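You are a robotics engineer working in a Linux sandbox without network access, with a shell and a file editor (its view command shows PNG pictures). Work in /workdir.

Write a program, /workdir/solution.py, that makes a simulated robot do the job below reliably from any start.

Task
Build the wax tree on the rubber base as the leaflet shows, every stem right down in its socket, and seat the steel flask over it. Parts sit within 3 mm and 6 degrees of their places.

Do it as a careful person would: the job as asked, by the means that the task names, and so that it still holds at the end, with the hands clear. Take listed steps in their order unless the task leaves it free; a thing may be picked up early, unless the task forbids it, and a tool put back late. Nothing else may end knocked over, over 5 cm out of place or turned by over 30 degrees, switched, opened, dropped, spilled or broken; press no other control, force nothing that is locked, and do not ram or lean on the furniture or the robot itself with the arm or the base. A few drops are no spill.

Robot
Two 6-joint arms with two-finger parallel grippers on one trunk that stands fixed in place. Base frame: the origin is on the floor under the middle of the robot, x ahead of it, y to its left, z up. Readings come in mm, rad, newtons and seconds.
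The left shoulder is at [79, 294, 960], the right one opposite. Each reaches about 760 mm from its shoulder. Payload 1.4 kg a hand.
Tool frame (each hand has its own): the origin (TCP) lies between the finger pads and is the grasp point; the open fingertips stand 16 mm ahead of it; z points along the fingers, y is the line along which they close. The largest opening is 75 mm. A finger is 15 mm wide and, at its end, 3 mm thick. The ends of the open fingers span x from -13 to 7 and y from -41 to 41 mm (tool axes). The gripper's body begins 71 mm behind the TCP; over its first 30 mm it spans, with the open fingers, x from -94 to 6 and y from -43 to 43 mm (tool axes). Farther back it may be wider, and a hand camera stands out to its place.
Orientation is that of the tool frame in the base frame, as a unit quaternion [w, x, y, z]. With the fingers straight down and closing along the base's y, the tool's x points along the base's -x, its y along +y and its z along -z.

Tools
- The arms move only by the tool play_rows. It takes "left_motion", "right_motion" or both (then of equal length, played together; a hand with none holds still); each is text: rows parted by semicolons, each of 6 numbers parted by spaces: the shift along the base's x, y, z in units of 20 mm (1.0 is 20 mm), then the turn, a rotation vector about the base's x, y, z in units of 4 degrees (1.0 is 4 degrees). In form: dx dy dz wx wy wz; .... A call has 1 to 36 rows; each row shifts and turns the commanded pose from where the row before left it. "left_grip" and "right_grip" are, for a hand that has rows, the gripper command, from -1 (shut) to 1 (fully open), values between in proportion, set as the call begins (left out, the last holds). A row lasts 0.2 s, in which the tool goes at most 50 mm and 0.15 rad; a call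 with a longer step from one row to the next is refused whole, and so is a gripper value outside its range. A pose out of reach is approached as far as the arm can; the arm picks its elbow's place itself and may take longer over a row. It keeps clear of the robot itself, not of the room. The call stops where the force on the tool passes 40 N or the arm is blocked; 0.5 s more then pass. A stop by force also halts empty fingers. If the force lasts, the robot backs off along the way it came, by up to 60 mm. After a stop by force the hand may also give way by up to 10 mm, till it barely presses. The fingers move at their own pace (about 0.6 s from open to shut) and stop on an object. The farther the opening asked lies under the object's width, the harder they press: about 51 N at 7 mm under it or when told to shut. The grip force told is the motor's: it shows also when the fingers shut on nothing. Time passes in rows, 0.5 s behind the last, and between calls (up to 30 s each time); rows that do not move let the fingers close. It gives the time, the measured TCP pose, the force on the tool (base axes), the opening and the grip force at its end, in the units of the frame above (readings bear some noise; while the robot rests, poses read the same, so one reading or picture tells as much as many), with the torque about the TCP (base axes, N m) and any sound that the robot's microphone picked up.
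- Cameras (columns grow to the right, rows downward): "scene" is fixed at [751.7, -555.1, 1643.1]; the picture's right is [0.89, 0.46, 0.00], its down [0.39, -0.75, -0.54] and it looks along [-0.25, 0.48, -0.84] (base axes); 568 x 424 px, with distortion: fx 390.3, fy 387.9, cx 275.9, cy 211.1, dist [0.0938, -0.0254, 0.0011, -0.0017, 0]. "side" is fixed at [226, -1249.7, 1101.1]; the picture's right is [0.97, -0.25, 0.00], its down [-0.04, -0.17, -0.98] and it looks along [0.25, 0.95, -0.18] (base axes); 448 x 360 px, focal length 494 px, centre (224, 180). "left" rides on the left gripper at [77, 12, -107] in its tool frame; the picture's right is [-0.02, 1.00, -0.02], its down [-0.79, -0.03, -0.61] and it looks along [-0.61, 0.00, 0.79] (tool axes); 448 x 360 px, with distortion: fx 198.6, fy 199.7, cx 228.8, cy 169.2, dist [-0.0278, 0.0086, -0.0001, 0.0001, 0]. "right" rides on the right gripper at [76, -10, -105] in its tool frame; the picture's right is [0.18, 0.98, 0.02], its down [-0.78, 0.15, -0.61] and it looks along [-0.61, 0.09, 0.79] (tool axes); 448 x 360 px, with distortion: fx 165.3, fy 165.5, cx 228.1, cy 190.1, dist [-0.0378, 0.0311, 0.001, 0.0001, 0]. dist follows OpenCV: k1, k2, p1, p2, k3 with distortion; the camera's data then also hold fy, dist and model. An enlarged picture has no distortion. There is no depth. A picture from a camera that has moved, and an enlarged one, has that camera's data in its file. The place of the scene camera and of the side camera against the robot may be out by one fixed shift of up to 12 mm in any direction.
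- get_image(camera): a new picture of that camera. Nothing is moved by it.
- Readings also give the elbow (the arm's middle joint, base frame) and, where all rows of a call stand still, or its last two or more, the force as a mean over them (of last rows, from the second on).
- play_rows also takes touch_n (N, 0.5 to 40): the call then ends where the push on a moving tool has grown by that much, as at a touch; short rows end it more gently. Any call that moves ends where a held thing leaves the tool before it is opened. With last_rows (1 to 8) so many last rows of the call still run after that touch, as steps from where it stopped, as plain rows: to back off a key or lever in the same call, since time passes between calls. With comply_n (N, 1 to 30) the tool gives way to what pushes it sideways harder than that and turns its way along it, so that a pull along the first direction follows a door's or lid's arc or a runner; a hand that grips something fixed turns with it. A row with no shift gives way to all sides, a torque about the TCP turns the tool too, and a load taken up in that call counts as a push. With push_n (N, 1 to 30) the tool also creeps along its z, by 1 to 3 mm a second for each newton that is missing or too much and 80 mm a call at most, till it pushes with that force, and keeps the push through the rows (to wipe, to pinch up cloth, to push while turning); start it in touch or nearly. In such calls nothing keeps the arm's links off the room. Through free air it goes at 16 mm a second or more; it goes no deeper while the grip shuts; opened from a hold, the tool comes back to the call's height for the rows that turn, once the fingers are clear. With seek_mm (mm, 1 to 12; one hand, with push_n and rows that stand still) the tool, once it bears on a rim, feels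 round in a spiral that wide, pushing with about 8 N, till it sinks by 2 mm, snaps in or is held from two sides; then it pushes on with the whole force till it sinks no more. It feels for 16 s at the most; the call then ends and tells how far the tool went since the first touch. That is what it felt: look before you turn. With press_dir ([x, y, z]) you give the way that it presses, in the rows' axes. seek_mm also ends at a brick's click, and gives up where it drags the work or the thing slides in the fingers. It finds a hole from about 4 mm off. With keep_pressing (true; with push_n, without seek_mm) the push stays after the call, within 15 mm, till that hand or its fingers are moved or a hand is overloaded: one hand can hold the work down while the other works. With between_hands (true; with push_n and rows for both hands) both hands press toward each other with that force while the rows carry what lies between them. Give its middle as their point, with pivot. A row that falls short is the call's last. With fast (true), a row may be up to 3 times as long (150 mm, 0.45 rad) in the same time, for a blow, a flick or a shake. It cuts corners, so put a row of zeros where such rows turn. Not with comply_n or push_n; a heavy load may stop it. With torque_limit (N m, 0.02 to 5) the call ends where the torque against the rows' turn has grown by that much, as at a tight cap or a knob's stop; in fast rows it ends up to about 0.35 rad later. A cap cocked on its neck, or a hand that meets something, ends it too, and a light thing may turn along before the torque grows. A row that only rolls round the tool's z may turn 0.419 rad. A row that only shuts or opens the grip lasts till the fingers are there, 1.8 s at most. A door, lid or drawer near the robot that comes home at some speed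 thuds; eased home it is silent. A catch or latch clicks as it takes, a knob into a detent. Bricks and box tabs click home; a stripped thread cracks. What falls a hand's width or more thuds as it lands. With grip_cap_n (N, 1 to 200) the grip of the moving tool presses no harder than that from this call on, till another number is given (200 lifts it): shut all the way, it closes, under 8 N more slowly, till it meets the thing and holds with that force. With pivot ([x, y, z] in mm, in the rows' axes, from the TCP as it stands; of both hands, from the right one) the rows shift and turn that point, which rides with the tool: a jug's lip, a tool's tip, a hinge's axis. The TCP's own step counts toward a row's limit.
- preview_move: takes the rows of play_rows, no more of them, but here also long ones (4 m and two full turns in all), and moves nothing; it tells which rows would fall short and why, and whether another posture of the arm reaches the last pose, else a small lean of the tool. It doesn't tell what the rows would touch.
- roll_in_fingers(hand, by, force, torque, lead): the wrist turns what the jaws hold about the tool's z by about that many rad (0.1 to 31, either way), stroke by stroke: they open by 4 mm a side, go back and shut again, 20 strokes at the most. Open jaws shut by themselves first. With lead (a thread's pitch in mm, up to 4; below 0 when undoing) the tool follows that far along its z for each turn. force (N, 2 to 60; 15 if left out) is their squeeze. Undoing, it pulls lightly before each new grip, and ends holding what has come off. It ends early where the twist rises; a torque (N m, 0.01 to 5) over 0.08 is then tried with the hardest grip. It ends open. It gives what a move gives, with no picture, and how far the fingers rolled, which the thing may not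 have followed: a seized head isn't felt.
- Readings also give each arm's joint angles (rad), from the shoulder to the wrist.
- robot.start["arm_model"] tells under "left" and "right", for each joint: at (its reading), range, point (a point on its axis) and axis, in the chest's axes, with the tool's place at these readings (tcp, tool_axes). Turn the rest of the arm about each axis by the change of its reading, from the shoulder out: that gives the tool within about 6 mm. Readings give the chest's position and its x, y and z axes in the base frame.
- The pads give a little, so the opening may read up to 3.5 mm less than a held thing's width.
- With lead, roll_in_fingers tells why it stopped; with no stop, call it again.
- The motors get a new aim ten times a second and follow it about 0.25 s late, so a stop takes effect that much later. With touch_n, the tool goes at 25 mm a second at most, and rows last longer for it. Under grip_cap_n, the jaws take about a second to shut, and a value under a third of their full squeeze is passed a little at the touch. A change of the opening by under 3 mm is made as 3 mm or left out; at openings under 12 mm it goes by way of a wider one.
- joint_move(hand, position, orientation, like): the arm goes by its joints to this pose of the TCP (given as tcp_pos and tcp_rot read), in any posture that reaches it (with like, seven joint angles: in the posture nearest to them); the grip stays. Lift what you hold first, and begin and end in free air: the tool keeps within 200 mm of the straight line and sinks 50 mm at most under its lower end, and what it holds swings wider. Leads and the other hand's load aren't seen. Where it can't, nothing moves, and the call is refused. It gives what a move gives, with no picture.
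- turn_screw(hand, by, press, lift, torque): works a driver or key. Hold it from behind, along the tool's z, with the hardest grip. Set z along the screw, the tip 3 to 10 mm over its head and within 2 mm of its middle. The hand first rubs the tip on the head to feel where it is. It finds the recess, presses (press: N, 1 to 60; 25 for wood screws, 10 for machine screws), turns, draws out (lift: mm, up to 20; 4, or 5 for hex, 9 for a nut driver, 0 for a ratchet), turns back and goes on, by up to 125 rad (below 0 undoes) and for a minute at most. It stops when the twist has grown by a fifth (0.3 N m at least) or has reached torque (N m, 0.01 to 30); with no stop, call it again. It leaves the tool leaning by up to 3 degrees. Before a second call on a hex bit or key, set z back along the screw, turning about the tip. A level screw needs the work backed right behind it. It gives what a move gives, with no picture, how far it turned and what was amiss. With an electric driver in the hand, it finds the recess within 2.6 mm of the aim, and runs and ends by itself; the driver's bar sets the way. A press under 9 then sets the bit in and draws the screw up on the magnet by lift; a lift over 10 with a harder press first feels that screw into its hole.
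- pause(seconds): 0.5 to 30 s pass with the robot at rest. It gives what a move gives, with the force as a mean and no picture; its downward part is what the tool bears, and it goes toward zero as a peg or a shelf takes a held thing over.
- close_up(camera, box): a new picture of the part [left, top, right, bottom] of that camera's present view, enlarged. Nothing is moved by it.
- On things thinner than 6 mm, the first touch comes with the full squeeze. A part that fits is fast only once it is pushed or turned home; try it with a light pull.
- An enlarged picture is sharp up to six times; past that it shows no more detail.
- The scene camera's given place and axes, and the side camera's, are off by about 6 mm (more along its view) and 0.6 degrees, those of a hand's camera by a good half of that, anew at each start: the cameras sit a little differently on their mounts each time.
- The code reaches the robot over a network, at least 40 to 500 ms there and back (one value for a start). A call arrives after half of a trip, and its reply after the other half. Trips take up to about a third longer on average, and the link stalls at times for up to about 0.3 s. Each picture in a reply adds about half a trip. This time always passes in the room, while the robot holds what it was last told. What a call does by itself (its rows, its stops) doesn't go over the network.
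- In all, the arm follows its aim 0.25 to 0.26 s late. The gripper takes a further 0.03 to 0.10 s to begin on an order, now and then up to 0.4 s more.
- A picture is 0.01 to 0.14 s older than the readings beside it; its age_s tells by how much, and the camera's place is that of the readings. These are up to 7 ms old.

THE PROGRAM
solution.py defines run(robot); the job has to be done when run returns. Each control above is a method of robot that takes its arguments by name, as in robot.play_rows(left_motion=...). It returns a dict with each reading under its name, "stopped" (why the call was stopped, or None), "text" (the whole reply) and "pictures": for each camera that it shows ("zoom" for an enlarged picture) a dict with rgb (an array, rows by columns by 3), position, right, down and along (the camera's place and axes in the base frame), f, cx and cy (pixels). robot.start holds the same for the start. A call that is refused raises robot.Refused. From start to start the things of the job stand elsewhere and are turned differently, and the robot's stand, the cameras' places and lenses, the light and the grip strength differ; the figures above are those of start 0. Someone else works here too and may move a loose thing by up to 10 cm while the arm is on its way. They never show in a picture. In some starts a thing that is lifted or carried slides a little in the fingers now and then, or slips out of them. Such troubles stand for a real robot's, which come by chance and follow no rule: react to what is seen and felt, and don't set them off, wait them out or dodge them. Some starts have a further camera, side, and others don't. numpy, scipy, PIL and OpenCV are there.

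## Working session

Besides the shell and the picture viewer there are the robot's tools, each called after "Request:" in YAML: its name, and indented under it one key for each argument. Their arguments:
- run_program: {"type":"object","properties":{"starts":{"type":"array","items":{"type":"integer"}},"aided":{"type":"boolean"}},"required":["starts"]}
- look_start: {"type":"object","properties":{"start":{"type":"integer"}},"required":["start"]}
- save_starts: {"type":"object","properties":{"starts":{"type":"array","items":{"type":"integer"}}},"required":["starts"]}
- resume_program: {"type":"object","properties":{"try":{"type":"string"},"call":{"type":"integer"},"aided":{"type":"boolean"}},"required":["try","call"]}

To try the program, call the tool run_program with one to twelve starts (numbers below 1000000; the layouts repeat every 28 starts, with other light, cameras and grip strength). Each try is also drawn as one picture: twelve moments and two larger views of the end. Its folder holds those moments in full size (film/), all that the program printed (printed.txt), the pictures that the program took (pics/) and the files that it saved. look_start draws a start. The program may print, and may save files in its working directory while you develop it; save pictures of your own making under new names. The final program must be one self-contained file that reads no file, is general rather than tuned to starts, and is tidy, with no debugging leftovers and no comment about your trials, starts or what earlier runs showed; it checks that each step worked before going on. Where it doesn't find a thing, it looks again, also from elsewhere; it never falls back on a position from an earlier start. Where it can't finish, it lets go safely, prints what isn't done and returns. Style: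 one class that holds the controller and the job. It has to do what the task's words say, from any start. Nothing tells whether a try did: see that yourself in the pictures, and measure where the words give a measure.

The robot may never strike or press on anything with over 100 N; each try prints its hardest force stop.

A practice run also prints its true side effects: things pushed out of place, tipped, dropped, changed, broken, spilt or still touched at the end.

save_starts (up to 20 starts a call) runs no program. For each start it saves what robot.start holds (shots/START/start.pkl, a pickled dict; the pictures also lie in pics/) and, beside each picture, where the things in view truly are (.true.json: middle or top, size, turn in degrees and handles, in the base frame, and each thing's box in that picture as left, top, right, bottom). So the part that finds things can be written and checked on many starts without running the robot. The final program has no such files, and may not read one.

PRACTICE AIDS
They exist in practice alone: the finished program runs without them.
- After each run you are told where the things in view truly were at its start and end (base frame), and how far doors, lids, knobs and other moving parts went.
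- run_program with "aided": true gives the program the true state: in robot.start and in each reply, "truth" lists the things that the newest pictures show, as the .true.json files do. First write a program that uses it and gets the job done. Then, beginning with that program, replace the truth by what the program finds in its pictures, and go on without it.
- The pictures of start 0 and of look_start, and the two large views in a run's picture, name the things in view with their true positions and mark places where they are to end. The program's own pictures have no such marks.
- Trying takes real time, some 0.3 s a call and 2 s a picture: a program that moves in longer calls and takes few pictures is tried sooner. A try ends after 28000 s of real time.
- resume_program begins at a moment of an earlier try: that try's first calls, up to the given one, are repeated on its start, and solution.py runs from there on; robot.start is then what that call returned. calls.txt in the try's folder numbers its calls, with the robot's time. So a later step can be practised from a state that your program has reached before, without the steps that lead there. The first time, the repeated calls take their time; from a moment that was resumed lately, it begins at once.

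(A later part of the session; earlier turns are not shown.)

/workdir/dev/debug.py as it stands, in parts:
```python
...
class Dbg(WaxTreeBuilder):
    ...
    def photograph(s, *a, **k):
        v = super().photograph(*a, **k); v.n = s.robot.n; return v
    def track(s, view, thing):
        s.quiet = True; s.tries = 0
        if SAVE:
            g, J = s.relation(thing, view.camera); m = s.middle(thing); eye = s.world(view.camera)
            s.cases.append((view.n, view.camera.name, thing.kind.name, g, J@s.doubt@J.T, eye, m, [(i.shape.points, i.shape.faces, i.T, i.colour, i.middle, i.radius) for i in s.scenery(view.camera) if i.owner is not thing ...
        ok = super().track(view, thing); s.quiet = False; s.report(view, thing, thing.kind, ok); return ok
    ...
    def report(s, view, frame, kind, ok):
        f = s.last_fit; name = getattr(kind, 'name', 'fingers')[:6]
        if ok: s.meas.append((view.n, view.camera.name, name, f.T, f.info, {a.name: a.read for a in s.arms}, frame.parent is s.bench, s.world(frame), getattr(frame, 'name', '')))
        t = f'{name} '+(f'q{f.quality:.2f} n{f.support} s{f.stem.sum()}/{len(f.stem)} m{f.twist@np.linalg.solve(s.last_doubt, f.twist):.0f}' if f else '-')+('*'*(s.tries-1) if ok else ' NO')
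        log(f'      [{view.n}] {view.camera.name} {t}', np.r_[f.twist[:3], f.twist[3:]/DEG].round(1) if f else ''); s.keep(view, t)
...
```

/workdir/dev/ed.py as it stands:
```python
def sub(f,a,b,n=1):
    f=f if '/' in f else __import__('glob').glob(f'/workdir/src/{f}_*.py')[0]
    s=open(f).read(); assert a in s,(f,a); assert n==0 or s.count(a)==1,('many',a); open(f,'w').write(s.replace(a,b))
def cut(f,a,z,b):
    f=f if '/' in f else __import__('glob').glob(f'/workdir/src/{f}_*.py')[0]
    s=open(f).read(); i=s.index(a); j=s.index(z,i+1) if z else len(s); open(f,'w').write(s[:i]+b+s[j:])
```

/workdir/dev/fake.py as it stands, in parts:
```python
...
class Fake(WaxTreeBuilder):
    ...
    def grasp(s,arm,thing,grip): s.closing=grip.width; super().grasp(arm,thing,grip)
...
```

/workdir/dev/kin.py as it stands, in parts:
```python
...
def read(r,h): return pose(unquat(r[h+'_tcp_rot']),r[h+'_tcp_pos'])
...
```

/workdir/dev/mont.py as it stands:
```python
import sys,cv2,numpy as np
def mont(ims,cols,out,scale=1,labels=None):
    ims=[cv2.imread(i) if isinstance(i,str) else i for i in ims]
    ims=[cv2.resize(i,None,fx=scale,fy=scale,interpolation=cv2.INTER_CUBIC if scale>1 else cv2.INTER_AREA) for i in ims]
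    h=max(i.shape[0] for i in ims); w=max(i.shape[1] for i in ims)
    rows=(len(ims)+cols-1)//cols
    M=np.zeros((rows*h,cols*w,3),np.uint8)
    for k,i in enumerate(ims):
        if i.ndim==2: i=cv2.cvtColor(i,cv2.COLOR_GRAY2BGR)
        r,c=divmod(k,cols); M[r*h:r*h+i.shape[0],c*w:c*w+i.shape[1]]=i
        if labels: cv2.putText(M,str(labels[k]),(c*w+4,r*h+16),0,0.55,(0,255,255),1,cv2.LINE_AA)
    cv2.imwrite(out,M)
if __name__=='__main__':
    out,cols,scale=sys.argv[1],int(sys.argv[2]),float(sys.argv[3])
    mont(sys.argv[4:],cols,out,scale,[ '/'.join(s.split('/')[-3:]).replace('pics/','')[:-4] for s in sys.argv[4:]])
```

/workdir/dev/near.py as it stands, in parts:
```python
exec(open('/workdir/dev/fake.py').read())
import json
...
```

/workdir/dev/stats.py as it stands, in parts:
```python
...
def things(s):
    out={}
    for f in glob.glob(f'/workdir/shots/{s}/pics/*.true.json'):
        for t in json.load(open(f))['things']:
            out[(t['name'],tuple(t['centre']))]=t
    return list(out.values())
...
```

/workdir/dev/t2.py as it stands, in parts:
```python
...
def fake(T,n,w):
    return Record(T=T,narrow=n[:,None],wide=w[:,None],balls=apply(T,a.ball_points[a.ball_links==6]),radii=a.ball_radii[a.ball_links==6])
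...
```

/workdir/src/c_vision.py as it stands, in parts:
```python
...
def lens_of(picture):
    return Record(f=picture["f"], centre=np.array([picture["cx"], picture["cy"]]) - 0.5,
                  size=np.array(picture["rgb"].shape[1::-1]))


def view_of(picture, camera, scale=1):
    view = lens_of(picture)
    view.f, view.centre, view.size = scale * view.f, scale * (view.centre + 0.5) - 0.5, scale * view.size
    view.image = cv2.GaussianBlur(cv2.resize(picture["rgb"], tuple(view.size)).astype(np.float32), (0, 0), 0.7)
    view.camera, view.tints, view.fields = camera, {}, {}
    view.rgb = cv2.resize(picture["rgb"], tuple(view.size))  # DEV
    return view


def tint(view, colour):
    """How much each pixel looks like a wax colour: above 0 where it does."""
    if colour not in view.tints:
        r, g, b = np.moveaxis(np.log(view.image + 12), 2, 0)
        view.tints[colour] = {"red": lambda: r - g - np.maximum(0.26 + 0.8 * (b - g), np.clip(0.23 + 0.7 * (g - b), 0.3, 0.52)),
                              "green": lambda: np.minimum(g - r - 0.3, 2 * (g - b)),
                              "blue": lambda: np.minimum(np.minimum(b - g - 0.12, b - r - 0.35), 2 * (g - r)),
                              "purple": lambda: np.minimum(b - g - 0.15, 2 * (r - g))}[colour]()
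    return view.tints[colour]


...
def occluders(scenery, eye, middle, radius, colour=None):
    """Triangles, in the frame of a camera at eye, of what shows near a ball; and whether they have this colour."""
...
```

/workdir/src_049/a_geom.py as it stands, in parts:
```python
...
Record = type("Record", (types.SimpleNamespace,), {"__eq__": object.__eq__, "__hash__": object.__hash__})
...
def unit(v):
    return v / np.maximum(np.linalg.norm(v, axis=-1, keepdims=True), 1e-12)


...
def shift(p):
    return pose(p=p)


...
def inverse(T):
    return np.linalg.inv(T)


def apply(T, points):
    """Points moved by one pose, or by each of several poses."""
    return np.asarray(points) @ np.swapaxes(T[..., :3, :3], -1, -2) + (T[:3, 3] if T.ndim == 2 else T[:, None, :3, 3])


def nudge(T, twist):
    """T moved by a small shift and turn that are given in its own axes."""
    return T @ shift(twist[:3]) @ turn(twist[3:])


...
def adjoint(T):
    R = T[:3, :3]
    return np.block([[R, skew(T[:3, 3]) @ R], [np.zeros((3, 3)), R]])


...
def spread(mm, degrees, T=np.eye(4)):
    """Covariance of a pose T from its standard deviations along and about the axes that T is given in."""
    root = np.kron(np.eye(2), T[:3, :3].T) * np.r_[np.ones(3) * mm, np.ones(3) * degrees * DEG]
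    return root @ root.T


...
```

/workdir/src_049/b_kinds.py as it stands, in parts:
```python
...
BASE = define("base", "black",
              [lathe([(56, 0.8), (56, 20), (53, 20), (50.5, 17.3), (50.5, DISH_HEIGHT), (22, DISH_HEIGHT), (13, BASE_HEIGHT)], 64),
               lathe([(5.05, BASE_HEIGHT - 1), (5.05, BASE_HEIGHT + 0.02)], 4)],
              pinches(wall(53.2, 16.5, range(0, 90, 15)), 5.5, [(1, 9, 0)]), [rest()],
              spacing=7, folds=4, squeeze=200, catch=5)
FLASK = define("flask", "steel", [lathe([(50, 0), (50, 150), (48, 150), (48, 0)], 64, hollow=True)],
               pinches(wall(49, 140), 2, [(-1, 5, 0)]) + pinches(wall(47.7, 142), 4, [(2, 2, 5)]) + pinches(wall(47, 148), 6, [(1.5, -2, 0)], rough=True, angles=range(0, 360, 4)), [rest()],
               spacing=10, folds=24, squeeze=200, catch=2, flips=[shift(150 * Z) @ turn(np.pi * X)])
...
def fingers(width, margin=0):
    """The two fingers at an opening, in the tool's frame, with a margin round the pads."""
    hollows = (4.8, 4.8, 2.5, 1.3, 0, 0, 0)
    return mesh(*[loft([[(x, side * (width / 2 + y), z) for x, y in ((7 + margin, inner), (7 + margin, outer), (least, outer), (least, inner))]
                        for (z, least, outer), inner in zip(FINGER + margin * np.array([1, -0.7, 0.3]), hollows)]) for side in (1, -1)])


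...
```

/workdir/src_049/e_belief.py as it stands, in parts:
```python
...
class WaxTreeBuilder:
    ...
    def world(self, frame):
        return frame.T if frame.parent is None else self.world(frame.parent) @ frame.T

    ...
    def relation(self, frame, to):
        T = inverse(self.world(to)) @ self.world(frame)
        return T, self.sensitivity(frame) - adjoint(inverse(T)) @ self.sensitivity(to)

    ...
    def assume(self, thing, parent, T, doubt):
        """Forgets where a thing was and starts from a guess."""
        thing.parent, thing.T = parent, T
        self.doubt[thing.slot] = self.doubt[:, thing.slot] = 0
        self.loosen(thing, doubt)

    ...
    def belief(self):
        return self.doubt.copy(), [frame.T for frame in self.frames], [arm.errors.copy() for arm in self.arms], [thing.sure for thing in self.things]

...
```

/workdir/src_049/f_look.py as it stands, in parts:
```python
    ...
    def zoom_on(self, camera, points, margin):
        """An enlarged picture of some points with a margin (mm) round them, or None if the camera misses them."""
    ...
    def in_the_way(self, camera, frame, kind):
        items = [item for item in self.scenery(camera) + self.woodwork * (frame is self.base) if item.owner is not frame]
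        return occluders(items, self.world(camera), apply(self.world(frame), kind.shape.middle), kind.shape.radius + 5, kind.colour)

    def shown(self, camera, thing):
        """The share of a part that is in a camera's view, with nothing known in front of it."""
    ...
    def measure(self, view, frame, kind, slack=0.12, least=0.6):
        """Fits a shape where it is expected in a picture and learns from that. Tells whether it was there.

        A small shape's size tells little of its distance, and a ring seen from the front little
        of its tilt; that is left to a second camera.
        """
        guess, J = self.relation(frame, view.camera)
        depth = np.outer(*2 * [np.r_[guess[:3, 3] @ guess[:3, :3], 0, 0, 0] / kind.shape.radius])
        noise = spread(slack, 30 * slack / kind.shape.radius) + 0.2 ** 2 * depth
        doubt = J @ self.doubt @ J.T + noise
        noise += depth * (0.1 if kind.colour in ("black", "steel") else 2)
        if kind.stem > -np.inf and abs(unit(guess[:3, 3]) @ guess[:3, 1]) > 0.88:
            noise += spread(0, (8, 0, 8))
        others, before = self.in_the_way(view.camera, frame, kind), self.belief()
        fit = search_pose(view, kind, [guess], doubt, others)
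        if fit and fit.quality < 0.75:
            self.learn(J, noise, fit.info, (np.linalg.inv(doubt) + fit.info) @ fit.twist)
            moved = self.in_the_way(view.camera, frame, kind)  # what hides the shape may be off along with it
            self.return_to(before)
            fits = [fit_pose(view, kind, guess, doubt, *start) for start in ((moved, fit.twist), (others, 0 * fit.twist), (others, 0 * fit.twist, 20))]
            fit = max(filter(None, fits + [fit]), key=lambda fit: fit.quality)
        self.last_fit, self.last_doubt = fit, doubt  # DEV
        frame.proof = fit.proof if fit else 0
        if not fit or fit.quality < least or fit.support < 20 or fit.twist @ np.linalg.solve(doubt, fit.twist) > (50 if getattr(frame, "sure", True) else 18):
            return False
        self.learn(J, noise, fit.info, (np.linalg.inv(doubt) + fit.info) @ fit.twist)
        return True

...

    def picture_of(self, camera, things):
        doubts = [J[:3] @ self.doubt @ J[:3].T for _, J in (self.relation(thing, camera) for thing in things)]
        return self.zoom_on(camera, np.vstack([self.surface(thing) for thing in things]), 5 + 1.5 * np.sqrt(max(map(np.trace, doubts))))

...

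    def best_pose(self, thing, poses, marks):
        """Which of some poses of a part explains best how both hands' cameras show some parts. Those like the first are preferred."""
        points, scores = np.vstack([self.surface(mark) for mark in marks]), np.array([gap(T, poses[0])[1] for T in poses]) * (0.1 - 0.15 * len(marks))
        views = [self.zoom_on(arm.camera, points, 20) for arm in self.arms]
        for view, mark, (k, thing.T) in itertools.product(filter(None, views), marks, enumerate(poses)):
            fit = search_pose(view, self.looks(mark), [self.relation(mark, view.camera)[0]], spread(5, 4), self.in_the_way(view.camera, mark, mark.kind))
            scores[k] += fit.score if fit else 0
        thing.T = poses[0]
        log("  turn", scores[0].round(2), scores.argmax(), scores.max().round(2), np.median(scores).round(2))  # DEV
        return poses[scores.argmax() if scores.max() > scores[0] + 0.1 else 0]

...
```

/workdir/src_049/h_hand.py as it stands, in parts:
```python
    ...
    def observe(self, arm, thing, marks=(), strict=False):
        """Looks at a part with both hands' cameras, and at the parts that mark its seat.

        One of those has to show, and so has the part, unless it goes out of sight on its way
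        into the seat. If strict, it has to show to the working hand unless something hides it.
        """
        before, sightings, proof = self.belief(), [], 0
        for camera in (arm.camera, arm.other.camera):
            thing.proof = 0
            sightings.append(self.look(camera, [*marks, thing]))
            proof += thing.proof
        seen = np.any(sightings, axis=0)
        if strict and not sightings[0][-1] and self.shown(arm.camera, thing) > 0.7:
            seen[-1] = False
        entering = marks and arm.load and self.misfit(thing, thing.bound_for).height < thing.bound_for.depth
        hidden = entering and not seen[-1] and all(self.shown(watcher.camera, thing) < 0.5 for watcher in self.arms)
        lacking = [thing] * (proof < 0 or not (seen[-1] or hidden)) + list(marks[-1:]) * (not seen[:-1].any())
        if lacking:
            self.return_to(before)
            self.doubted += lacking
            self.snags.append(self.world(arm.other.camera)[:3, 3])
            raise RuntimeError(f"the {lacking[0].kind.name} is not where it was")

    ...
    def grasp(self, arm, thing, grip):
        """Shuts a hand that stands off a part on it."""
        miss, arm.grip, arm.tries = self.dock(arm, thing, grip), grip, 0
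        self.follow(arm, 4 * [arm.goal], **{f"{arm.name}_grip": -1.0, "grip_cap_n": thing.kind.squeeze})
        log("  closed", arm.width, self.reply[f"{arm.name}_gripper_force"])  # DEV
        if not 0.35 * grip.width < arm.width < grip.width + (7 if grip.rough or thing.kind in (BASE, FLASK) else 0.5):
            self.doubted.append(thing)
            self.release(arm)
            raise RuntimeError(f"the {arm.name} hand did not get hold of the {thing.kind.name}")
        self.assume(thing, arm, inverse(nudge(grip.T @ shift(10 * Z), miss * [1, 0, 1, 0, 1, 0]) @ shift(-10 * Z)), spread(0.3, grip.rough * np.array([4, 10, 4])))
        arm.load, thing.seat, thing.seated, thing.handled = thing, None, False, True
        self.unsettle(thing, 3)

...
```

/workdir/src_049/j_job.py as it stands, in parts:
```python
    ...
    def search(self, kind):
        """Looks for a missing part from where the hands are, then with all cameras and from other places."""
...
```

```bash
cd /workdir && cat src/i_plan.py; cat dev/fake.py | head -90
```

```text
    # ------------------------------------------------------------ choosing grips and places

    def vary(self, costs):
        """Costs, upset the more the more steps have just failed, so that the next try differs."""
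        return costs + min(self.failures, 4) * (2 * self.random.random() + self.random.random(np.shape(costs)))

    def snag_costs(self, eyes):
        """What it costs to have a hand's camera near where it was when one of the last steps failed."""
        return sum(8 * np.exp(-np.sum((eyes[..., :3, 3] - snag) ** 2, axis=-1) / 50 ** 2) for snag in self.snags[-8:])

    def grip_costs(self, arm, tools, widths, cost, lift, opening, obstacles, held=False, wary=False):
        """Adds what it costs to have the tool at each pose, to come or go with open fingers and to lift.

        A grip that is held already may do with smaller margins. A wary hand keeps out of
        room that has not been seen to be free, unless looking again and again has not helped.
        """
        stages = joints(arm, np.array([tools, tools @ shift(-STANDOFF * Z), shift(lift) @ tools]))
        spare, deepest = leeway(arm, stages).min(0), 5 + 15 * max(self.failures - 1, 0) if wary else np.inf
        cost = cost + np.where(spare > 0.02 - 0.06 * held, 0.25 / np.maximum(spare, 0.02), np.inf)
        if wary:
            cost = cost + self.snag_costs(tools @ shift(-STANDOFF * Z) @ arm.mount)
        for q, weight in zip(stages, (10, 5, 3)):
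            live = np.isfinite(cost)
            if live.any():
                spans = [np.broadcast_to(span, live.shape)[live] for span in (widths, widths + opening)]
                room, dip = self.clearance(bulk(arm, q[live], *spans), obstacles)
                cost[live] += np.where((room > 1 - 1.5 * held) & (dip < deepest), weight / np.clip(room, 1, 25), np.inf) + np.sqrt(dip)
        return cost

    def has_room(self, arm, thing, T, width, opening, slack=1):
        """Whether a hand can get to a pose round a part that is not quite where it was planned."""
        q = joints(arm, T)
        return leeway(arm, q) > -0.05 * slack and self.clearance(bulk(arm, q, width, width + opening), self.obstacles(thing))[0][0] > -0.5 * slack ** 2

    def lift_for(self, thing):
        return (45 if thing.kind is FLASK else 30) * Z if thing.parent is self.bench else (thing.seat.clear + 20) * self.world(thing)[:3, 2]

    def taking_costs(self, arm, thing, T, lift=30 * Z):
        kind, grips = thing.kind, thing.kind.grips
        costs = np.where(grips.rough & (self.is_in_rack(thing) or thing.parent in self.things), np.inf, own_costs(kind))
        return self.grip_costs(arm, T @ kind.twins[:, None] @ grips.T, grips.width, costs, lift, grips.opening, self.obstacles(thing), wary=True)

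    def fitting_costs(self, arm, seat, tree=(), gone=(), held=False):
        """What each twin of each grip, or of the grip that is held, costs at a seat. The hand's camera should see the part's tip."""
        kind, T = seat.kind, self.world(seat.parent) @ seat.T
        grips = Record(T=inverse(arm.load.T)[None], width=arm.width, rough=arm.grip.rough) if held else kind.grips
        tools, ousted = T @ kind.twins[:, None] @ grips.T, [thing for thing in self.things if thing.seat is seat or thing.kind is kind is BASE]
        obstacles = self.obstacles(*ousted, *gone) + [apply(item.T, studs(item.shape, 5)) for item in tree]
        if seat.parent is self.bench:
            return self.grip_costs(arm, tools, grips.width, 0, 25 * Z, OPEN_TO_LEAVE, obstacles, held)
        if kind is HUB:  # the palm has to keep well off the sprue's top
            obstacles.append(apply(self.world(seat.parent), SPRUE.studs + 8 * Z))
        cost = self.grip_costs(arm, tools, grips.width, np.where(grips.rough, np.inf, 0), (seat.clear + 22) * T[:3, 2], OPEN_TO_LEAVE, obstacles, held)
        live = np.isfinite(cost)
        if kind is not FLASK:
            cost += 10 * ~in_view(arm.camera.lens, (inverse(tools @ arm.mount) @ T @ shift(kind.tip - 15 * Z))[..., :3, 3], 0.02)
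        if kind in TIERS and live.any():
            marks = apply(T, kind.tip + seat.depth * Z + np.array([(0, y, z) for y in (-4, 4) for z in (2, 9)]))
            tree = tree or [item for item in self.scenery() if item.owner and item.owner.seat and item.owner not in ousted]
            cost[live] += 10 * (1 - visible_share(marks, (tools[live] @ arm.mount)[:, :3, 3], tree))
        return cost

    def ways_to_fit(self, thing, T, lift, fitting):
        """For each seat, given its fitting costs: the cheapest way to get a part there from T, as (cost, arm, grip)."""
        kind, ways = thing.kind, [[] for _ in fitting]
        for arm in self.arms:
            taking = self.vary(self.taking_costs(arm, thing, T, lift))
            for costs, found in zip(fitting, ways):
                onward = np.minimum(onward_costs(arm, kind, taking.min(0), costs), relay_costs(kind))
                found.append(((taking + onward).min(), arm, cheapest(kind, kind.grips, taking + onward)))
        return [min(found, key=lambda way: way[0]) for found in ways]

    def seat_costs(self, seat):
        return {arm: self.fitting_costs(arm, seat).min(0) for arm in self.arms}

    def meeting(self, giver, costs):
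        """The cheapest way to pass on what a hand holds, given what each grip costs the other: (cost, the giver's posture, that grip)."""
        taker, kind = giver.other, giver.load.kind
        offers = np.tile(np.eye(4), (50000, 1, 1))
        offers[:, :3, :3] = Rotation.random(len(offers), self.random).as_matrix()
        offers[:, :3, 3] = self.random.uniform([280, -150, 80], [540, 150, 320], (len(offers), 3)) + self.bench.T[:3, 3]
        giving = joints(giver, np.array([offers, offers @ shift(-STANDOFF * Z)]))
        live = leeway(giver, giving).min(0) > 0.25
        offers, giving, obstacles, best = offers[live], giving[:, live], self.obstacles(), (np.inf, None, None)
        ease = 0.08 * np.abs(giving[0] - giver.goal).sum(1)
        ease += (offers[:, 2, 3] - self.bench.T[2, 3] - 80) / 150 + 2 * np.exp(-self.room_for()[cells(offers[:, :3, 3])] / 30)  # best low over the bare bench
        for _ in range(40):
            cost, grip = PASSING_COST + costs.min(), cheapest(kind, kind.grips, costs)
            if cost + 2 >= best[0]:
                break
            costs.flat[costs.argmin()] = np.inf
            taking = joints(taker, np.array([offers @ giver.load.T @ grip.T @ shift(-back * Z) for back in (0, STANDOFF)]))
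            spare = np.minimum(leeway(taker, taking), leeway(giver, giving)).min(0)
            effort = cost + ease + 0.3 / np.maximum(spare, 0.01)
            for n in np.argsort(effort)[:min(25, np.sum((spare > 0.1) & (effort + 0.5 < best[0])))]:
                bodies = bulk(giver, giving[:, n], 0, giver.width), bulk(taker, taking[:, n], 0, 30)
                rooms, dips = np.hstack([self.clearance(body, obstacles) for body in bodies])
                least = min(rooms.min() - 15, arms_distance(*bodies).min())
                total = effort[n] + 25 / np.clip(least, 1e-3, 30) + dips.max() / 5
                if least > 3 and total < best[0]:
                    best = total, giving[0, n], grip
                    self.note = round(cost, 1), round(least), offers[n, :3, 3].round()  # DEV
        return best

    def way_to_pass(self, giver, fitting):
        """The cheapest meeting from which a ring gets to its seat: in the other hand or, if need be, by being passed back."""
        kind = giver.load.kind
        costs = self.vary(passing_costs(giver, kind, giver.load.T, giver.width, min(giver.grip.opening, OPEN_TO_LEAVE)))
        way = self.meeting(giver, costs + fitting[giver.other])
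        if way[0] > RELAY_COST - 8:
            way = self.meeting(giver, costs + onward_costs(giver.other, kind, costs.min(0), fitting))
        return way

    def room_for(self, *things):
        """For each cell of the bench, how far it is from all but some parts and the bare top."""
        free = cv2.morphologyEx((self.bare > 1).astype(np.uint8), cv2.MORPH_CLOSE, np.ones((3, 3)))
        for points in self.obstacles(*things):
            free[cells(points)] = 0
        return CELL * cv2.distanceTransform(free, cv2.DIST_L2, 5)

    def way_to_swivel(self, thing):
        """The cheapest way to swivel a ring that stands in the rack: (cost, arm, prod, push)."""
        T, ways = self.world(thing), []
        for arm in self.arms:
            costs = self.vary(self.grip_costs(arm, T @ thing.kind.twins[:, None] @ PRODS.T, 0, 0, 0 * Z, 0, self.obstacles(thing), wary=True))
            prod = cheapest(thing.kind, PRODS, costs)
            ways.append((costs.min(), arm, prod, -13 * np.sign(prod.T[1, 3]) * T[:3, 1]))
        return min(ways, key=lambda way: way[0])

    def way_to_draw(self, thing):
        """The cheapest way to draw a lying ring nearer and into the open: (cost, arm, hook, pull)."""
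        kind, T, room, obstacles, best = thing.kind, self.world(thing), self.room_for(thing), self.obstacles(thing), (np.inf,)
        tools = T @ kind.twins[:, None] @ hooks(kind).T
        for arm, angle in itertools.product(self.arms, range(0, 360, 15)):
            pulls = apply(turn(angle * DEG * Z), np.outer(range(0, 76, 15), X))
            costs = np.where((tools[..., :3, 2] @ unit(pulls[1]) < -0.4) | (tools[..., 2, 2] < -0.8), 0, np.inf)  # a low hand can only pull toward itself
            rooms = np.minimum(room[cells(T[:3, 3] + pulls)], 60)
            reach = np.linalg.norm((T[:3, 3] + pulls - arm.foot)[:, :2], axis=1)
            bother = 0.4 * (np.maximum(reach - EASY_REACH, 0) + np.maximum(OFF_TRUNK - T[0, 3] - pulls[:, 0], 0)) - 0.3 * rooms
            for k in range(1, len(pulls)):
                if rooms[k] < min(rooms[0] - 3, 20) or bother[k:].min() >= bother[0]:
                    break
                costs = np.maximum(costs, self.grip_costs(arm, tools, 0, hooks(kind).cost, pulls[k], 0, obstacles, wary=True))
                if k > 1 and bother[k] < bother[0]:
                    total = self.vary(2 * costs + bother[k])
                    best = min(best, (total.min(), arm, cheapest(kind, hooks(kind), total), pulls[k]), key=lambda way: way[0])
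        return best

    def free_spots(self, thing, count, movable=()):
        """Places on the bare bench with room for a part, well apart, the handiest for both arms first."""
        room = self.room_for(thing, *movable) - min(thing.kind.shape.radius, 57)
        cost = np.where(room > 8, np.linalg.norm(BENCH_GRID - HANDY_PLACE, axis=-1) - 2 * np.minimum(room, 45), np.inf)
        spots = []
        while len(spots) < count and cost.min() < np.inf:
            spots.append(BENCH_GRID.reshape(-1, 3)[cost.argmin()])
            cost[np.linalg.norm(BENCH_GRID - spots[-1], axis=-1) < 40] = np.inf
        return spots

    def bench_seat(self, kind, spot, yaw, rest=None):
        rest = rest or kind.rests[0]
        return Record(rest=rest, **vars(make_seat(kind, self.bench, shift(spot - FALL_HEIGHT * (rest in kind.falls) * Z) @ turn(yaw * Z) @ rest.T, 0)))

    def way_to_relay(self, arm, fitting):
        """The cheapest place to set a part down so that it can be taken anew with a grip that suits its seat: (cost, place, twin)."""
        thing, best = arm.load, (np.inf,)
        rests = thing.kind.rests[:1] + [thing.rest] * (thing.kind not in TIERS and thing.rest in thing.kind.falls)
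        for spot, (rest, yaw) in itertools.product(self.free_spots(thing, 5), [(rest, yaw) for rest in rests for yaw in rest.yaws[::2]]):
            place = self.bench_seat(thing.kind, spot, yaw, rest)
            costs = self.fitting_costs(arm, place, held=True)
            if costs.min() < np.inf:
                cost = 12 + costs.min() + self.ways_to_fit(thing, self.bench.T @ place.T, 30 * Z, [fitting])[0][0]
                best = min(best, (cost, place, thing.kind.twins[costs.argmin()]), key=lambda way: way[0])
        return best

    def small_parts(self, site=None):
        """The hubs and rings that lie loose on the bench, or only those that lie on a site for the base."""
        return [thing for thing in self.known() if thing.parent is self.bench and thing.kind in (HUB, *TIERS) and not thing.rest.holder
                and (not site or np.linalg.norm((self.surface(thing) - self.world(site)[:3, 3])[:, :2], axis=1).min() < 64)]

    def site_cost(self, site, fetching):
        """How hard it would be to clear a site, to build the tree there and to watch that. fetching is what a ring costs each hand."""
        base, blockers = Record(parent=self.bench, T=site.T), self.small_parts(site)
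        sprue = sprue_seat(base)
        hub = hub_seat(sprue, 0)
        tree = [prop(seat.kind.shape, self.world(seat)) for seat in (site, sprue, hub)]
        costs = [min(70, *[(self.fitting_costs(arm, seat, tree[:parts], [self.base, *blockers]) + own_costs(seat.kind)).min()
                           + 2 * fetching[arm] * (seat.parent is hub) for arm in self.arms])
                 for seat, parts in [(flask_seat(base), 1), (hub, 2)] + [(seat, 3) for seat in ring_seats(hub, TIERS[0])]]
        distance = max(np.linalg.norm((site.T[:3, 3] - arm.foot)[:2]) for arm in self.arms)
        return sum(costs) + sum(4 if thing.kind is HUB else 10 for thing in blockers) + max(distance - 500, 0) / 12
# offline builder with ideal perception, from surveyed states
exec(open('/workdir/dev/lib.py').read())
import glob,traceback
def log(*a):
    if VERB: print(*a,flush=True)
VERB=0
exec(compile(''.join(open(f).read() for f in sorted(glob.glob('/workdir/src/[e-y]_*.py'))),'cls','exec'))
def thaw(d,cls=WaxTreeBuilder):
    S,W=pickle.load(open(d+'/state.pkl','rb')); st=pickle.load(open(d+'/tape.pkl','rb'))[0]
    b=cls(Record(start=st,n=0,Refused=KeyError)); b.doubt=S['doubt']
    for f,s in zip(b.frames,S['frames']):
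        for k,v in s.items(): setattr(f,k,(None if v is None else b.frames[v]) if k=='parent' else f.kind.rests[1 if f.kind is SPRUE else v] if k=='rest' else v if v.ndim else v.item())
    for a in b.arms: b.refresh(a)
    b.surveyed=True
    for t in b.things: t.sure, t.witness = t.found, np.zeros(3)
    for name,rgb,f,c,T,_ in W:
        cam=Record(parent=b.bench,T=T,slot=slice(0,6),motion=np.eye(6))
        b.chart(Record(image=cv2.GaussianBlur(cv2.resize(rgb,None,fx=2,fy=2).astype(np.float32),(0,0),.7),f=f,centre=c,size=2*np.array(rgb.shape[1::-1]),camera=cam))
    return b
def mapim(b):
    im=cv2.applyColorMap((255*np.sqrt(b.clutter/360)).astype(np.uint8),cv2.COLORMAP_JET); im[b.bare>0]=140; im[b.bare>1]=210; im=cv2.resize(im,None,fx=2,fy=2,interpolation=0)
    for t in b.known():
        i,j=cells(b.surface(t)); im[2*i,2*j]={'red':(0,0,255),'green':(0,120,0)}.get(t.kind.colour,(0,0,0))
    return im[::-1,::-1][20:,40:-40].copy()
class Fake(WaxTreeBuilder):
    reply={'left_gripper_force':0,'right_gripper_force':0}
    def play(s,arm,aims,**k):
        s.robot.n+=1; s.rows=getattr(s,'rows',0)+len(aims); arm.errors*=0; arm.trim=np.zeros(6); arm.read=np.array(arm.goal); s.refresh(arm)
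        if leeway(arm,arm.goal)<-.03: log('LIMIT',arm.name,arm.goal)
        g=k.get(arm.name+'_grip')
        if g is not None: arm.width=(g+1)*37.5 if g>-1 else s.closing
    def look(s,cam,things): s.robot.n+=1; return np.ones(len(things),bool)
    def grasp(s,arm,thing,grip): s.closing=grip.width; super().grasp(arm,thing,grip)
    def check_turn(s,t): pass
    def scan(s,c): pass
    def get_bearings(s,c,n): pass
    def draw(s,t,arm,hook,pull):
        s.search=lambda k:0; super().draw(t,arm,hook,pull); del s.search; t.found=t.sure=True; t.T=t.T@turn(.8*Z) if t.rest.holder else shift(pull)@t.T
    def is_stuck(s,a): return False
    def read_hole(s,c): return True
    def find_in_hand(s,a): return True
    def checkpoint(s):
        if s.failures>6: raise KeyError('gave up')
    def note_arrival(s,*a): pass
    def note_fit(s,*a): pass
    def slide(s,arm,T,pace=4): super().slide(arm,T,pace)
_d=open('/workdir/dev/debug.py').read(); exec(_d[_d.index('import io, zlib'):_d.index('LOG = open')])
def restore(run,n=None,cls=None):
    d=sorted(glob.glob(f'/workdir/runs/*{run}'))[-1]; N=sorted(int(f[:-4]) for f in os.listdir(d+'/ck')); n=min(k for k in N if k) if n is None else max(k for k in N if k<=n)
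    b=(cls or Fake)(Record(start=pickle.load(open(d+'/tape.pkl','rb'))[0],n=n,Refused=KeyError)); load_state(b,open(f'{d}/ck/{n}.pkl','rb').read()); return b
```

```bash
cd /workdir && export OMP_NUM_THREADS=1 OPENBLAS_NUM_THREADS=1 && pkill -f dev/replay.py; sleep 1; pkill -f dev/replay.py; cat > /tmp/e1.py <<'E'
exec(open('/workdir/dev/ed.py').read())
cut('c','def view_of(','def tint(','''def view_of(picture, camera, scale=1):
    lens = lens_of(picture)
    rgb = cv2.resize(picture["rgb"], None, fx=scale, fy=scale, interpolation=cv2.INTER_AREA if scale < 1 else cv2.INTER_LINEAR)
    return Record(f=scale * lens.f, centre=scale * (lens.centre + 0.5) - 0.5, size=np.array(rgb.shape[1::-1]),
                  image=cv2.GaussianBlur(rgb.astype(np.float32), (0, 0), 0.7),
                  rgb=rgb,  # DEV
                  picture=picture, camera=camera, tints={}, fields={})


''')
sub('f','''        return occluders(items, self.world(camera), apply(self.world(frame), kind.shape.middle), kind.shape.radius + 5, kind.colour)

    def measure(self, view, frame, kind, slack=0.12, least=0.6):''','''        middle = apply(self.world(frame), kind.shape.middle)
        return occluders(items, self.world(camera), middle, kind.shape.radius + 5, kind.colour.replace("grey", "black"))

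    def measure(self, view, frame, kind, slack=0.12, least=0.6, leeway=0):''')
sub('f','''        of its tilt; that is left to a second camera.
''','''        of its tilt; that is left to a second camera. leeway widens the search.
''')
sub('f','''        noise = spread(slack, 30 * slack / kind.shape.radius) + 0.2 ** 2 * depth
        doubt = J @ self.doubt @ J.T + noise
        noise += depth * (0.1 if kind.colour in ("black", "steel") else 2)
''','''        noise = spread(slack, 30 * slack / size) + 0.2 ** 2 * depth
        doubt = J @ self.doubt @ J.T + noise + leeway
        noise += depth * (0.1 if kind.colour in ("black", "steel") else 2)
''')
sub('f','''        depth = np.outer(*2 * [np.r_[guess[:3, 3] @ guess[:3, :3], 0, 0, 0] / kind.shape.radius])
''','''        size = 20 if kind.colour == "grey" else kind.shape.radius  # of the other hand's fingers only the ends are in view
        depth = np.outer(*2 * [np.r_[guess[:3, 3] @ guess[:3, :3], 0, 0, 0] / size])
''')
sub('f','leeway=0):','stray=0):'); sub('f','leeway widens the search.','stray is a covariance that widens the search.'); sub('f','noise + leeway','noise + stray')
cut('f','    def picture_of(','    def best_pose(','''    def picture_of(self, camera, things, *points):
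        doubts = [J[:3] @ self.doubt @ J[:3].T for _, J in (self.relation(thing, camera) for thing in things)]
        return self.zoom_on(camera, np.vstack([*map(self.surface, things), *points]), 5 + 1.5 * np.sqrt(max(map(np.trace, doubts))))

    def look(self, camera, things):
        """Takes one picture of some things and tells for each whether it was seen where expected."""
        view = self.picture_of(camera, things)
        return np.array([bool(view) and self.track(view, thing) for thing in things])

    def watch(self, arm, things):
        """Looks at some things with the other hand's camera, and at a hand's fingers beside them.

        That tells how far the fingers are from a small part along their own camera's line of sight.
        """
        camera, shape = arm.other.camera, fingers(arm.width)
        if things[-1].kind in (BASE, FLASK):
            return self.look(camera, things)
        view = self.picture_of(camera, things, apply(arm.T, shape.points[shape.points[:, 2] > -5]))
        seen = [bool(view) and self.track(view, thing) for thing in things]
        if any(seen):
            coarse = view_of(view.picture, camera, np.clip(2.4 * self.relation(arm, camera)[0][2, 3] / view.f, 0.3, 1))
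            sight = 4 * np.r_[unit(10 * Z - arm.camera.T[:3, 3]), 0, 0, 0]
            if self.measure(coarse, arm, Record(shape=shape, colour="grey", stem=-np.inf), 1.1, 0.58, np.outer(sight, sight)):
                seen = [was_seen or self.track(view, thing) for was_seen, thing in zip(seen, things)]
        return np.array(seen)

''')
sub('h','''        before, sightings, proof = self.belief(), [], 0
        for camera in (arm.camera, arm.other.camera):
            thing.proof = 0
            sightings.append(self.look(camera, [*marks, thing]))
''','''        before, sightings, proof = self.belief(), [], 0
        for look, seer in ((self.look, arm.camera), (self.watch, arm)):
            thing.proof = 0
            sightings.append(look(seer, [*marks, thing]))
''')
sub('h','''        self.assume(thing, arm, inverse(nudge(grip.T @ shift(10 * Z), miss * [1, 0, 1, 0, 1, 0]) @ shift(-10 * Z)), spread(0.3, grip.rough * np.array([4, 10, 4])))
''','''        free = np.array([1, 0, 1, 0, 1, 0])  # the pads leave these as they were
        T = inverse(nudge(grip.T @ shift(10 * Z), miss * free) @ shift(-10 * Z))
        J = adjoint(inverse(T)) @ (free[:, None] * self.relation(arm, thing)[1])
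        self.assume(thing, arm, T, J @ self.doubt @ J.T + spread(0.3, grip.rough * np.array([4, 10, 4])))
''')
sub('/workdir/dev/debug.py',"v = super().photograph(*a, **k); v.n = s.robot.n; return v","v = super().photograph(*a, **k); v.n = v.picture['n'] = s.robot.n; v.picture['view'] = v; return v")
sub('/workdir/dev/debug.py',"        f = s.last_fit; name = getattr(kind, 'name', 'fingers')[:6]\n","        f = s.last_fit; name = getattr(kind, 'name', 'fingers')[:6]; view = view.picture['view']\n")
sub('/workdir/dev/fake.py',"    def grasp(s","    def watch(s,arm,things): return s.look(0,things)\n    def grasp(s")
E
python3 /tmp/e1.py; grep -n "def fingers" -A16 src/*.py; grep -n "def adjoint" -A8 src/a_geom.py; grep -n "def nudge" -A6 src/a_geom.py;  grep -n "def spread" -A8 src/a_geom.py; grep -n "mkview" dev/lib.py; ./lg.sh 049_start94 930 1060 | grep -v "^ \[" | cut -c1-150
```

```text
src/b_kinds.py:167:def fingers(width, margin=0):
src/b_kinds.py-168-    """The two fingers at an opening, in the tool's frame, with a margin round the pads."""
src/b_kinds.py-169-    hollows = (4.8, 4.8, 2.5, 1.3, 0, 0, 0)
src/b_kinds.py-170-    return mesh(*[loft([[(x, side * (width / 2 + y), z) for x, y in ((7 + margin, inner), (7 + margin, outer), (least, outer), (least, inner))]
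src/b_kinds.py-171-                        for (z, least, outer), inner in zip(FINGER + margin * np.array([1, -0.7, 0.3]), hollows)]) for side in (1, -1)])
src/b_kinds.py-172-
src/b_kinds.py-173-
src/b_kinds.py-174-@functools.lru_cache
src/b_kinds.py-175-def holder(height):
src/b_kinds.py-176-    """The wood round a part that stands in a holder."""
src/b_kinds.py-177-    return mesh(cuboid((-21, -21, 0), (21, 21, height)))
src/b_kinds.py-178-
src/b_kinds.py-179-
68:def adjoint(T):
69-    R = T[:3, :3]
70-    return np.block([[R, skew(T[:3, 3]) @ R], [np.zeros((3, 3)), R]])
71-
72-
73-def between(A, B, share):
74-    """The pose that lies this share of the straight way from A to B."""
75-    R = turn(share * rotvec(B @ inverse(A)))[:3, :3] @ A[:3, :3]
76-    return pose(R, A[:3, 3] + share * (B[:3, 3] - A[:3, 3]))
57:def nudge(T, twist):
58-    """T moved by a small shift and turn that are given in its own axes."""
59-    return T @ shift(twist[:3]) @ turn(twist[3:])
60-
61-
62-def difference(A, B):
63-    """The nudge that takes A to B."""
84:def spread(mm, degrees, T=np.eye(4)):
85-    """Covariance of a pose T from its standard deviations along and about the axes that T is given in."""
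86-    root = np.kron(np.eye(2), T[:3, :3].T) * np.r_[np.ones(3) * mm, np.ones(3) * degrees * DEG]
87-    return root @ root.T
88-
89-
90-# ---------------------------------------------------------------- shapes
91-
92-def loft(loops, hollow=False):
5:def mkview(p):
 fit [930] [-4.8 -0.2 37.7] [-0 -0.6 0.9] F [-2 0 0] lag [0.7 -0.7 -3.1]
 fit [933] [-1.4 -0.5 10.2] [0.5 -0.5 -1 ] F [1 0 2] lag [0.1 -0.9 1.1]
 fit [936] [0.4 0.3 9.1] [0.1 -0.1 -0 ] F [1 0 1] lag [-0.8 0.4 1.4]
 fit [939] [0.2 0.1 1.5] [0.2 -0.5 -0.4] F [2 0 -0] lag [-0.4 0.3 1.6]
 fit [942] [-0.2 -0.1 0.3] [-0.3 2.3 -0.2] F [0 0 1] lag [0.6 -0.4 -1.2]
 fit [947] [-0.2 -0 0.4] [-1 5.7 0.4] F [-0 -0 -1] lag [1.6 0.1 -0 ]
 ck [947]
costs [5 5] [5 10]
PICK wide band [563 290 765] left 7.9 [-0.2 0 -1 0 0 15 ] pitch 80
 turn 3.69 0 3.69 0.71
 dock [956] 0 [10.2 8.1 -30.4] [2 -1 -0] F [-0 -1 0]
 dock [959] 0.0 [-1 -0.7 2.3] [0 -0 -0] F [-1 0 1]
 dock [962] 0.0 [0.9 -1.5 1.7] [0 0 0] F [-1 0 1]
 dock [965] 0.0 [-0.5 0.3 2.2] [-0 -0 -0] F [-4 0 -1]
 dock [968] 0.0 [-1.1 1.2 -0.3] [-0 -1 -0] F [1 1 0]
 closed 7.7 44.6
 in hand [1.6 0.2 1.7 0.4 0 0.2]
 ck [973]
 direct 1.8 passing inf relay inf
INSERT wide band left [-0.56 0.13 0.82]
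 fit [977] [-6 -6.3 39.3] [-2.1 -0.1 -0.1] F [-0 1 -1] lag [2.1 -4.7 -7.1]
 fit [980] [1.6 -1.4 8.2] [-0.1 0.1 -0.3] F [-1 1 2] lag [-1.9 -1.2 2.2]
 fit [983] [-2 1.7 7.7] [-0.2 0.6 -1 ] F [-1 1 1] lag [1.4 0.3 1.1]
 fit [986] [-0.9 -1 10.4] [0 0.1 -0.2] F [-2 1 1] lag [0.1 0.9 -0.1]
 fit [989] [-0.6 -0.2 8.9] [0.1 -0.3 0.1] F [-2 0 1] lag [0.4 -0.2 0.5]
 fit [992] [0.1 -0.1 2.3] [0.5 -0.8 0.4] F [-3 1 -0] lag [0.2 0.4 0.9]
 fit [995] [-0 -0.4 0.4] [-0.3 -3.5 -0.1] F [-4 2 2] lag [-2.4 -0.1 -1.1]
 fit [1000] [0.5 0.1 0.3] [-0.3 -5.9 0.2] F [2 -1 -0] lag [-1.3 0.1 -0.3]
 ck [1000]
costs [9] [9]
PICK wide band [528 162 764] left 7.9 [0.3 -0 -0.9 -4 -0 18 ] pitch 70
 turn 3.63 0 3.63 0.68
 dock [1008] 0 [-7.8 -2.5 -38.4] [0 -1 -1] F [1 -0 0]
 dock [1011] 0.0 [1.5 1 0 ] [2 -1 -0] F [1 -0 1]
 dock [1014] 0.0 [0.4 -2.7 -0 ] [-1 -0 2] F [0 0 1]
 dock [1017] 0.0 [-0.9 1.7 2.3] [-1 -0 -1] F [-1 -0 -0]
 dock [1020] 0.0 [-0.9 -0 -0.6] [-0 -0 -0] F [-0 0 1]
 closed 7.6 45.3
 in hand [-0.9 0.4 0.1 0.8 1.7 -0.1]
 ck [1025]
 direct 6.2 passing inf relay inf
INSERT wide band left [-0.12 -0.55 0.82]
 fit [1029] [8.2 -5.9 35.8] [-3 -0.9 -0.6] F [0 0 1] lag [6.2 4.9 -0.3]
 fit [1032] [2.9 -0.9 13.4] [0.3 0.9 0.1] F [2 -2 -1] lag [1.7 0.6 -1.3]
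 fit [1035] [3.2 1.4 14.4] [0.9 -0.2 0.1] F [1 -4 1] lag [3.1 -1.5 -3.1]
 fit [1038] [1.5 1.4 15 ] [0.7 -0.1 0.5] F [2 -3 1] lag [2.2 -1.7 -4.3]
 fit [1041] [3.5 1.7 14.9] [1.2 0.7 -0.6] F [2 -2 3] lag [3.9 -1.6 -2.9]
TROUBLE [1041] the wide band does not go in
 ck [1041]
 turn 2.74 2 2.9 1.96
TROUBLE [1046] the left arm does not reach that far
 ck [1046]
 turn 2.27 1 2.75 2.03
TROUBLE [1050] the left arm does not reach that far
 ck [1050]
 turn 2.7 0 2.7 1.91
 END -37.0 69.4 69.4 -37.0
TROUBLE [1059] the left arm does not reach that far
 ck [1059]
 turn 1.31 18 2.92 1.79Traceback (most recent call last):
  File "/tmp/e1.py", line 12, in <module>
    sub('f','''        return occluders(items, self.world(camera), apply(self.world(frame), kind.shape.middle), kind.shape.radius + 5, kind.colour)
    ~~~^^^^^^^^^^^^^^^^^^^^^^^^^^^^^^^^^^^^^^^^^^^^^^^^^^^^^^^^^^^^^^^^^^^^^^^^^^^^^^^^^^^^^^^^^^^^^^^^^^^^^^^^^^^^^^^^^^^^^^^^^^^^^^^^^^^^^^^^^^^^
    
    
    ...<2 lines>...
    
    
        def measure(self, view, frame, kind, slack=0.12, least=0.6, leeway=0):''')
        ^^^^^^^^^^^^^^^^^^^^^^^^^^^^^^^^^^^^^^^^^^^^^^^^^^^^^^^^^^^^^^^^^^^^^^^^^^
  File "<string>", line 3, in sub
AssertionError: ('/workdir/src/f_look.py', '        return occluders(items, self.world(camera), apply(self.world(frame), kind.shape.middle), kind.shape.radius + 5, kind.colour)\n\n    def measure(self, view, frame, kind, slack=0.12, least=0.6):')
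```

```bash
cd /workdir && export OMP_NUM_THREADS=1 OPENBLAS_NUM_THREADS=1 && python3 - <<'E'
s=open('/tmp/e1.py').read()
a=s.index("sub('f','''        return occluders"); b=s.index("sub('f','''        of its tilt")
s=s[:a]+'''sub('f',"""        return occluders(items, self.world(camera), apply(self.world(frame), kind.shape.middle), kind.shape.radius + 5, kind.colour)
""","""        middle = apply(self.world(frame), kind.shape.middle)
        return occluders(items, self.world(camera), middle, kind.shape.radius + 5, kind.colour.replace("grey", "black"))
""")
sub('f','slack=0.12, least=0.6):','slack=0.12, least=0.6, leeway=0):')
'''+s[b:]
exec(s)
E
cat dev/lib.py; python3 dev/replay.py 049_start94 947,973,1000,1025 && grep -v "identify" runs/r049_s94r/log.txt | cut -c1-120 | grep -v " wide b\| hub q" | head -70
```

```text
import sys,pickle,time,os; sys.path.insert(0,'/workdir/dev')
from mont import mont
for f in('a_geom','b_kinds','c_vision','d_arm'): exec(compile(open(f'/workdir/src/{f}.py').read(),f,'exec'))
np.set_printoptions(precision=2,suppress=True,linewidth=200)
def mkview(p):
    return Record(image=cv2.GaussianBlur(p['rgb'].astype(np.float32),(0,0),.7),rgb=p['rgb'],f=p['f'],centre=np.array([p['cx'],p['cy']])-.5,size=np.array(p['rgb'].shape[1::-1]),tints={},fields={},T=camera_pose(p))
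def draw(view,fits,k=2,crop=True):
    im=cv2.resize((255*(view.rgb[...,::-1]/255)**.75).astype(np.uint8),None,fx=k,fy=k,interpolation=cv2.INTER_CUBIC); U=[]
    for f in fits:
        if f is None: continue
        uv=pixels(view,apply(f.T,f.edge.local)); U.append(uv)
        for p,g,o in zip(uv,f.good,f.edge.outline): cv2.circle(im,tuple(np.round((p+.5)*k-.5).astype(int).tolist()),1,((0,255,255) if o else (255,255,0)) if g else (255,0,255),-1)
    if crop and U:
        U=np.vstack(U)*k; c=(U.min(0)+U.max(0))/2; r=(U.max(0)-U.min(0)).max()/2+12
        im=cv2.resize(cv2.getRectSubPix(im,(int(2*r),)*2,tuple(map(float,c))),(300,300),interpolation=cv2.INTER_AREA)
    return im
/workdir/runs/r049_s94r
  ck [947]
costs [5. 5.] [ 5. 10.]
  turn 3.69 0 3.69 0.71
      [956] right finger q0.99 n137 s0/0 m7 [-9.  -1.1  6.7  0.   2.5 -1.7]
  dock [956] 0 [  6.3   7.9 -23.9] [ 2. -0. -0.] F [-0. -1.  0.]
      [959] right finger q0.91 n208 s0/0 m6 [-7.9 -2.3 -1.   0.5  2.1 -1.9]
  dock [959] 0.0 [-4.7 -0.5  7.5] [-0.  0. -2.] F [-1.  0.  1.]
      [962] right finger q0.89 n200 s0/0 m5 [-7.9 -2.7 -1.8  1.1  1.6 -1.6]
  dock [962] 0.0 [-2.7 -1.1  6.7] [-1.  1. -1.] F [-1.  0.  1.]
      [965] right finger q0.90 n211 s0/0 m6 [-7.7 -2.6 -2.   0.8  1.8 -1.8]
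  dock [965] 0.0 [-3.9  0.4  6.9] [-1.  1. -1.] F [-4.  0. -1.]
      [968] right finger q0.95 n213 s0/0 m4 [-5.5 -1.7 -1.6  0.3  2.1 -1.1]
  dock [968] 0.0 [-4.3  1.2  4.2] [-0.  1. -0.] F [1. 1. 0.]
TROUBLE off tape 968
  ck [973]
  direct 1.8 passing inf relay inf
      [977] right finger q0.75 n74 s0/0 m14 [-2.2 -0.2  2.9 -0.  -0.9  6.2]
  fit [977] [-6.  -6.2 39.1] [-2.1 -0.1 -0.3] F [-0.  1. -1.] lag [ 1.5 -4.9 -6. ]
      [980] right finger q0.80 n114 s0/0 m15 [-1.3 -1.2  3.2 -0.  -1.5  6.1]
  fit [980] [ 1.6 -1.4  8.1] [-0.2 -0.1 -0.6] F [-1.  1.  2.] lag [-2.  -1.3  3. ]
      [983] right finger q0.80 n110 s0/0 m11 [-0.8 -0.6  1.7 -0.  -1.3  5.4]
  fit [983] [-2.   0.8  7.8] [ 0.6  0.7 -0.3] F [-1.  1.  1.] lag [1.5 0.9 2. ]
      [986] right finger q0.59 n103 s0/0 m1 [-1.3 -0.4  2.5 -0.1 -0.1  1.2]
  fit [986] [-0.7 -0.7 10.3] [0.7 0.  0.5] F [-2.  1.  1.] lag [-0.1 -1.1 -0.3]
      [989] right finger q0.58 n88 s0/0 m5 NO [-0.7 -0.7  1.9 -0.  -0.9  3.3]
  fit [989] [-0.4  0.2  9. ] [ 0.6 -0.2  0.7] F [-2.  0.  1.] lag [ 0.5 -0.1  0.5]
      [992] right finger q0.65 n124 s0/0 m7 [-1.  -2.2  4.8 -0.3 -0.3  1.9]
  fit [992] [0.  0.2 2. ] [ 1.  -0.2  1.2] F [-3.  1. -0.] lag [-0.1  0.2  1.5]
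      [995] right finger q0.70 n133 s0/0 m3 [-1.8 -0.9  3.7 -0.1 -0.4  1.7]
  fit [995] [0.  0.2 0.2] [ 0.4 -3.5  0.2] F [-4.  2.  2.] lag [-2.8 -0.3 -0.2]
      [1000] right finger q0.79 n44 s0/0 m1 [-0.5  0.2 -1.  -0.4  0.   0.5]
  fit [1000] [ 0.4 -0.2  0.4] [ 0.2 -5.6  0.6] F [ 2. -1. -0.] lag [-1.5  0.7 -0.6]
  ck [1000]
costs [9.] [9.]
  turn 3.63 0 3.63 0.68
      [1008] right finger - NO 
  dock [1008] 0 [ -7.8  -2.5 -38.4] [ 0. -1. -1.] F [ 1. -0.  0.]
      [1011] right finger q0.91 n178 s0/0 m6 [-4.3  1.1 10.4 -0.5 -0.3 -1.5]
  dock [1011] 0.0 [-5.   0.8  8.8] [ 2. -1. -1.] F [ 1. -0.  1.]
      [1014] right finger q0.91 n195 s0/0 m2 [-1.2  0.8  3.  -0.6 -0.  -1.6]
  dock [1014] 0.0 [-7.  -2.7  9.9] [-1. -1.  1.] F [0. 0. 1.]
      [1017] right finger q0.93 n174 s0/0 m1 [ 0.4  0.6  0.5 -0.1  0.3 -1.4]
  dock [1017] 0.0 [-6.9  2.2 11.6] [-2. -0.  1.] F [-1. -0. -0.]
      [1020] right finger q0.92 n166 s0/0 m0 [ 0.7  0.7  0.7 -0.1  0.1 -0.8]
  dock [1020] 0.0 [-7.1  0.1  8.1] [-1. -1. -0.] F [-0.  0.  1.]
  ck [1025]
  direct 6.2 passing inf relay inf
      [1029] right finger q0.52 n38 s0/0 m1 NO [-1.6 -0.   3.4  0.1 -0.2 -0. ]
  fit [1029] [ 8.2 -5.9 35.8] [-3.  -0.9 -0.6] F [0. 0. 1.] lag [ 6.2  4.9 -0.3]
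      [1032] right finger q0.59 n86 s0/0 m6 [-4.7 -0.4  7.8  0.3 -1.1  1.2]
  fit [1032] [ 3.2 -0.8 13.5] [0.1 0.9 0.1] F [ 2. -2. -1.] lag [0.2 0.5 2.7]
      [1035] right finger q0.57 n99 s0/0 m3 NO [-1.8 -0.   3.2  0.6 -1.7  1.5]
  fit [1035] [ 3.   1.2 14.5] [ 0.5 -0.2  0.4] F [ 1. -4.  1.] lag [ 3.4 -1.7 -3.3]
      [1038] right finger q0.64 n100 s0/0 m2 [-1.9 -0.2  3.1  0.5 -1.5  1.4]
  fit [1038] [ 1.6  1.3 15.2] [ 0.3 -0.2  0.8] F [ 2. -3.  1.] lag [ 2.1 -1.9 -3.4]
```

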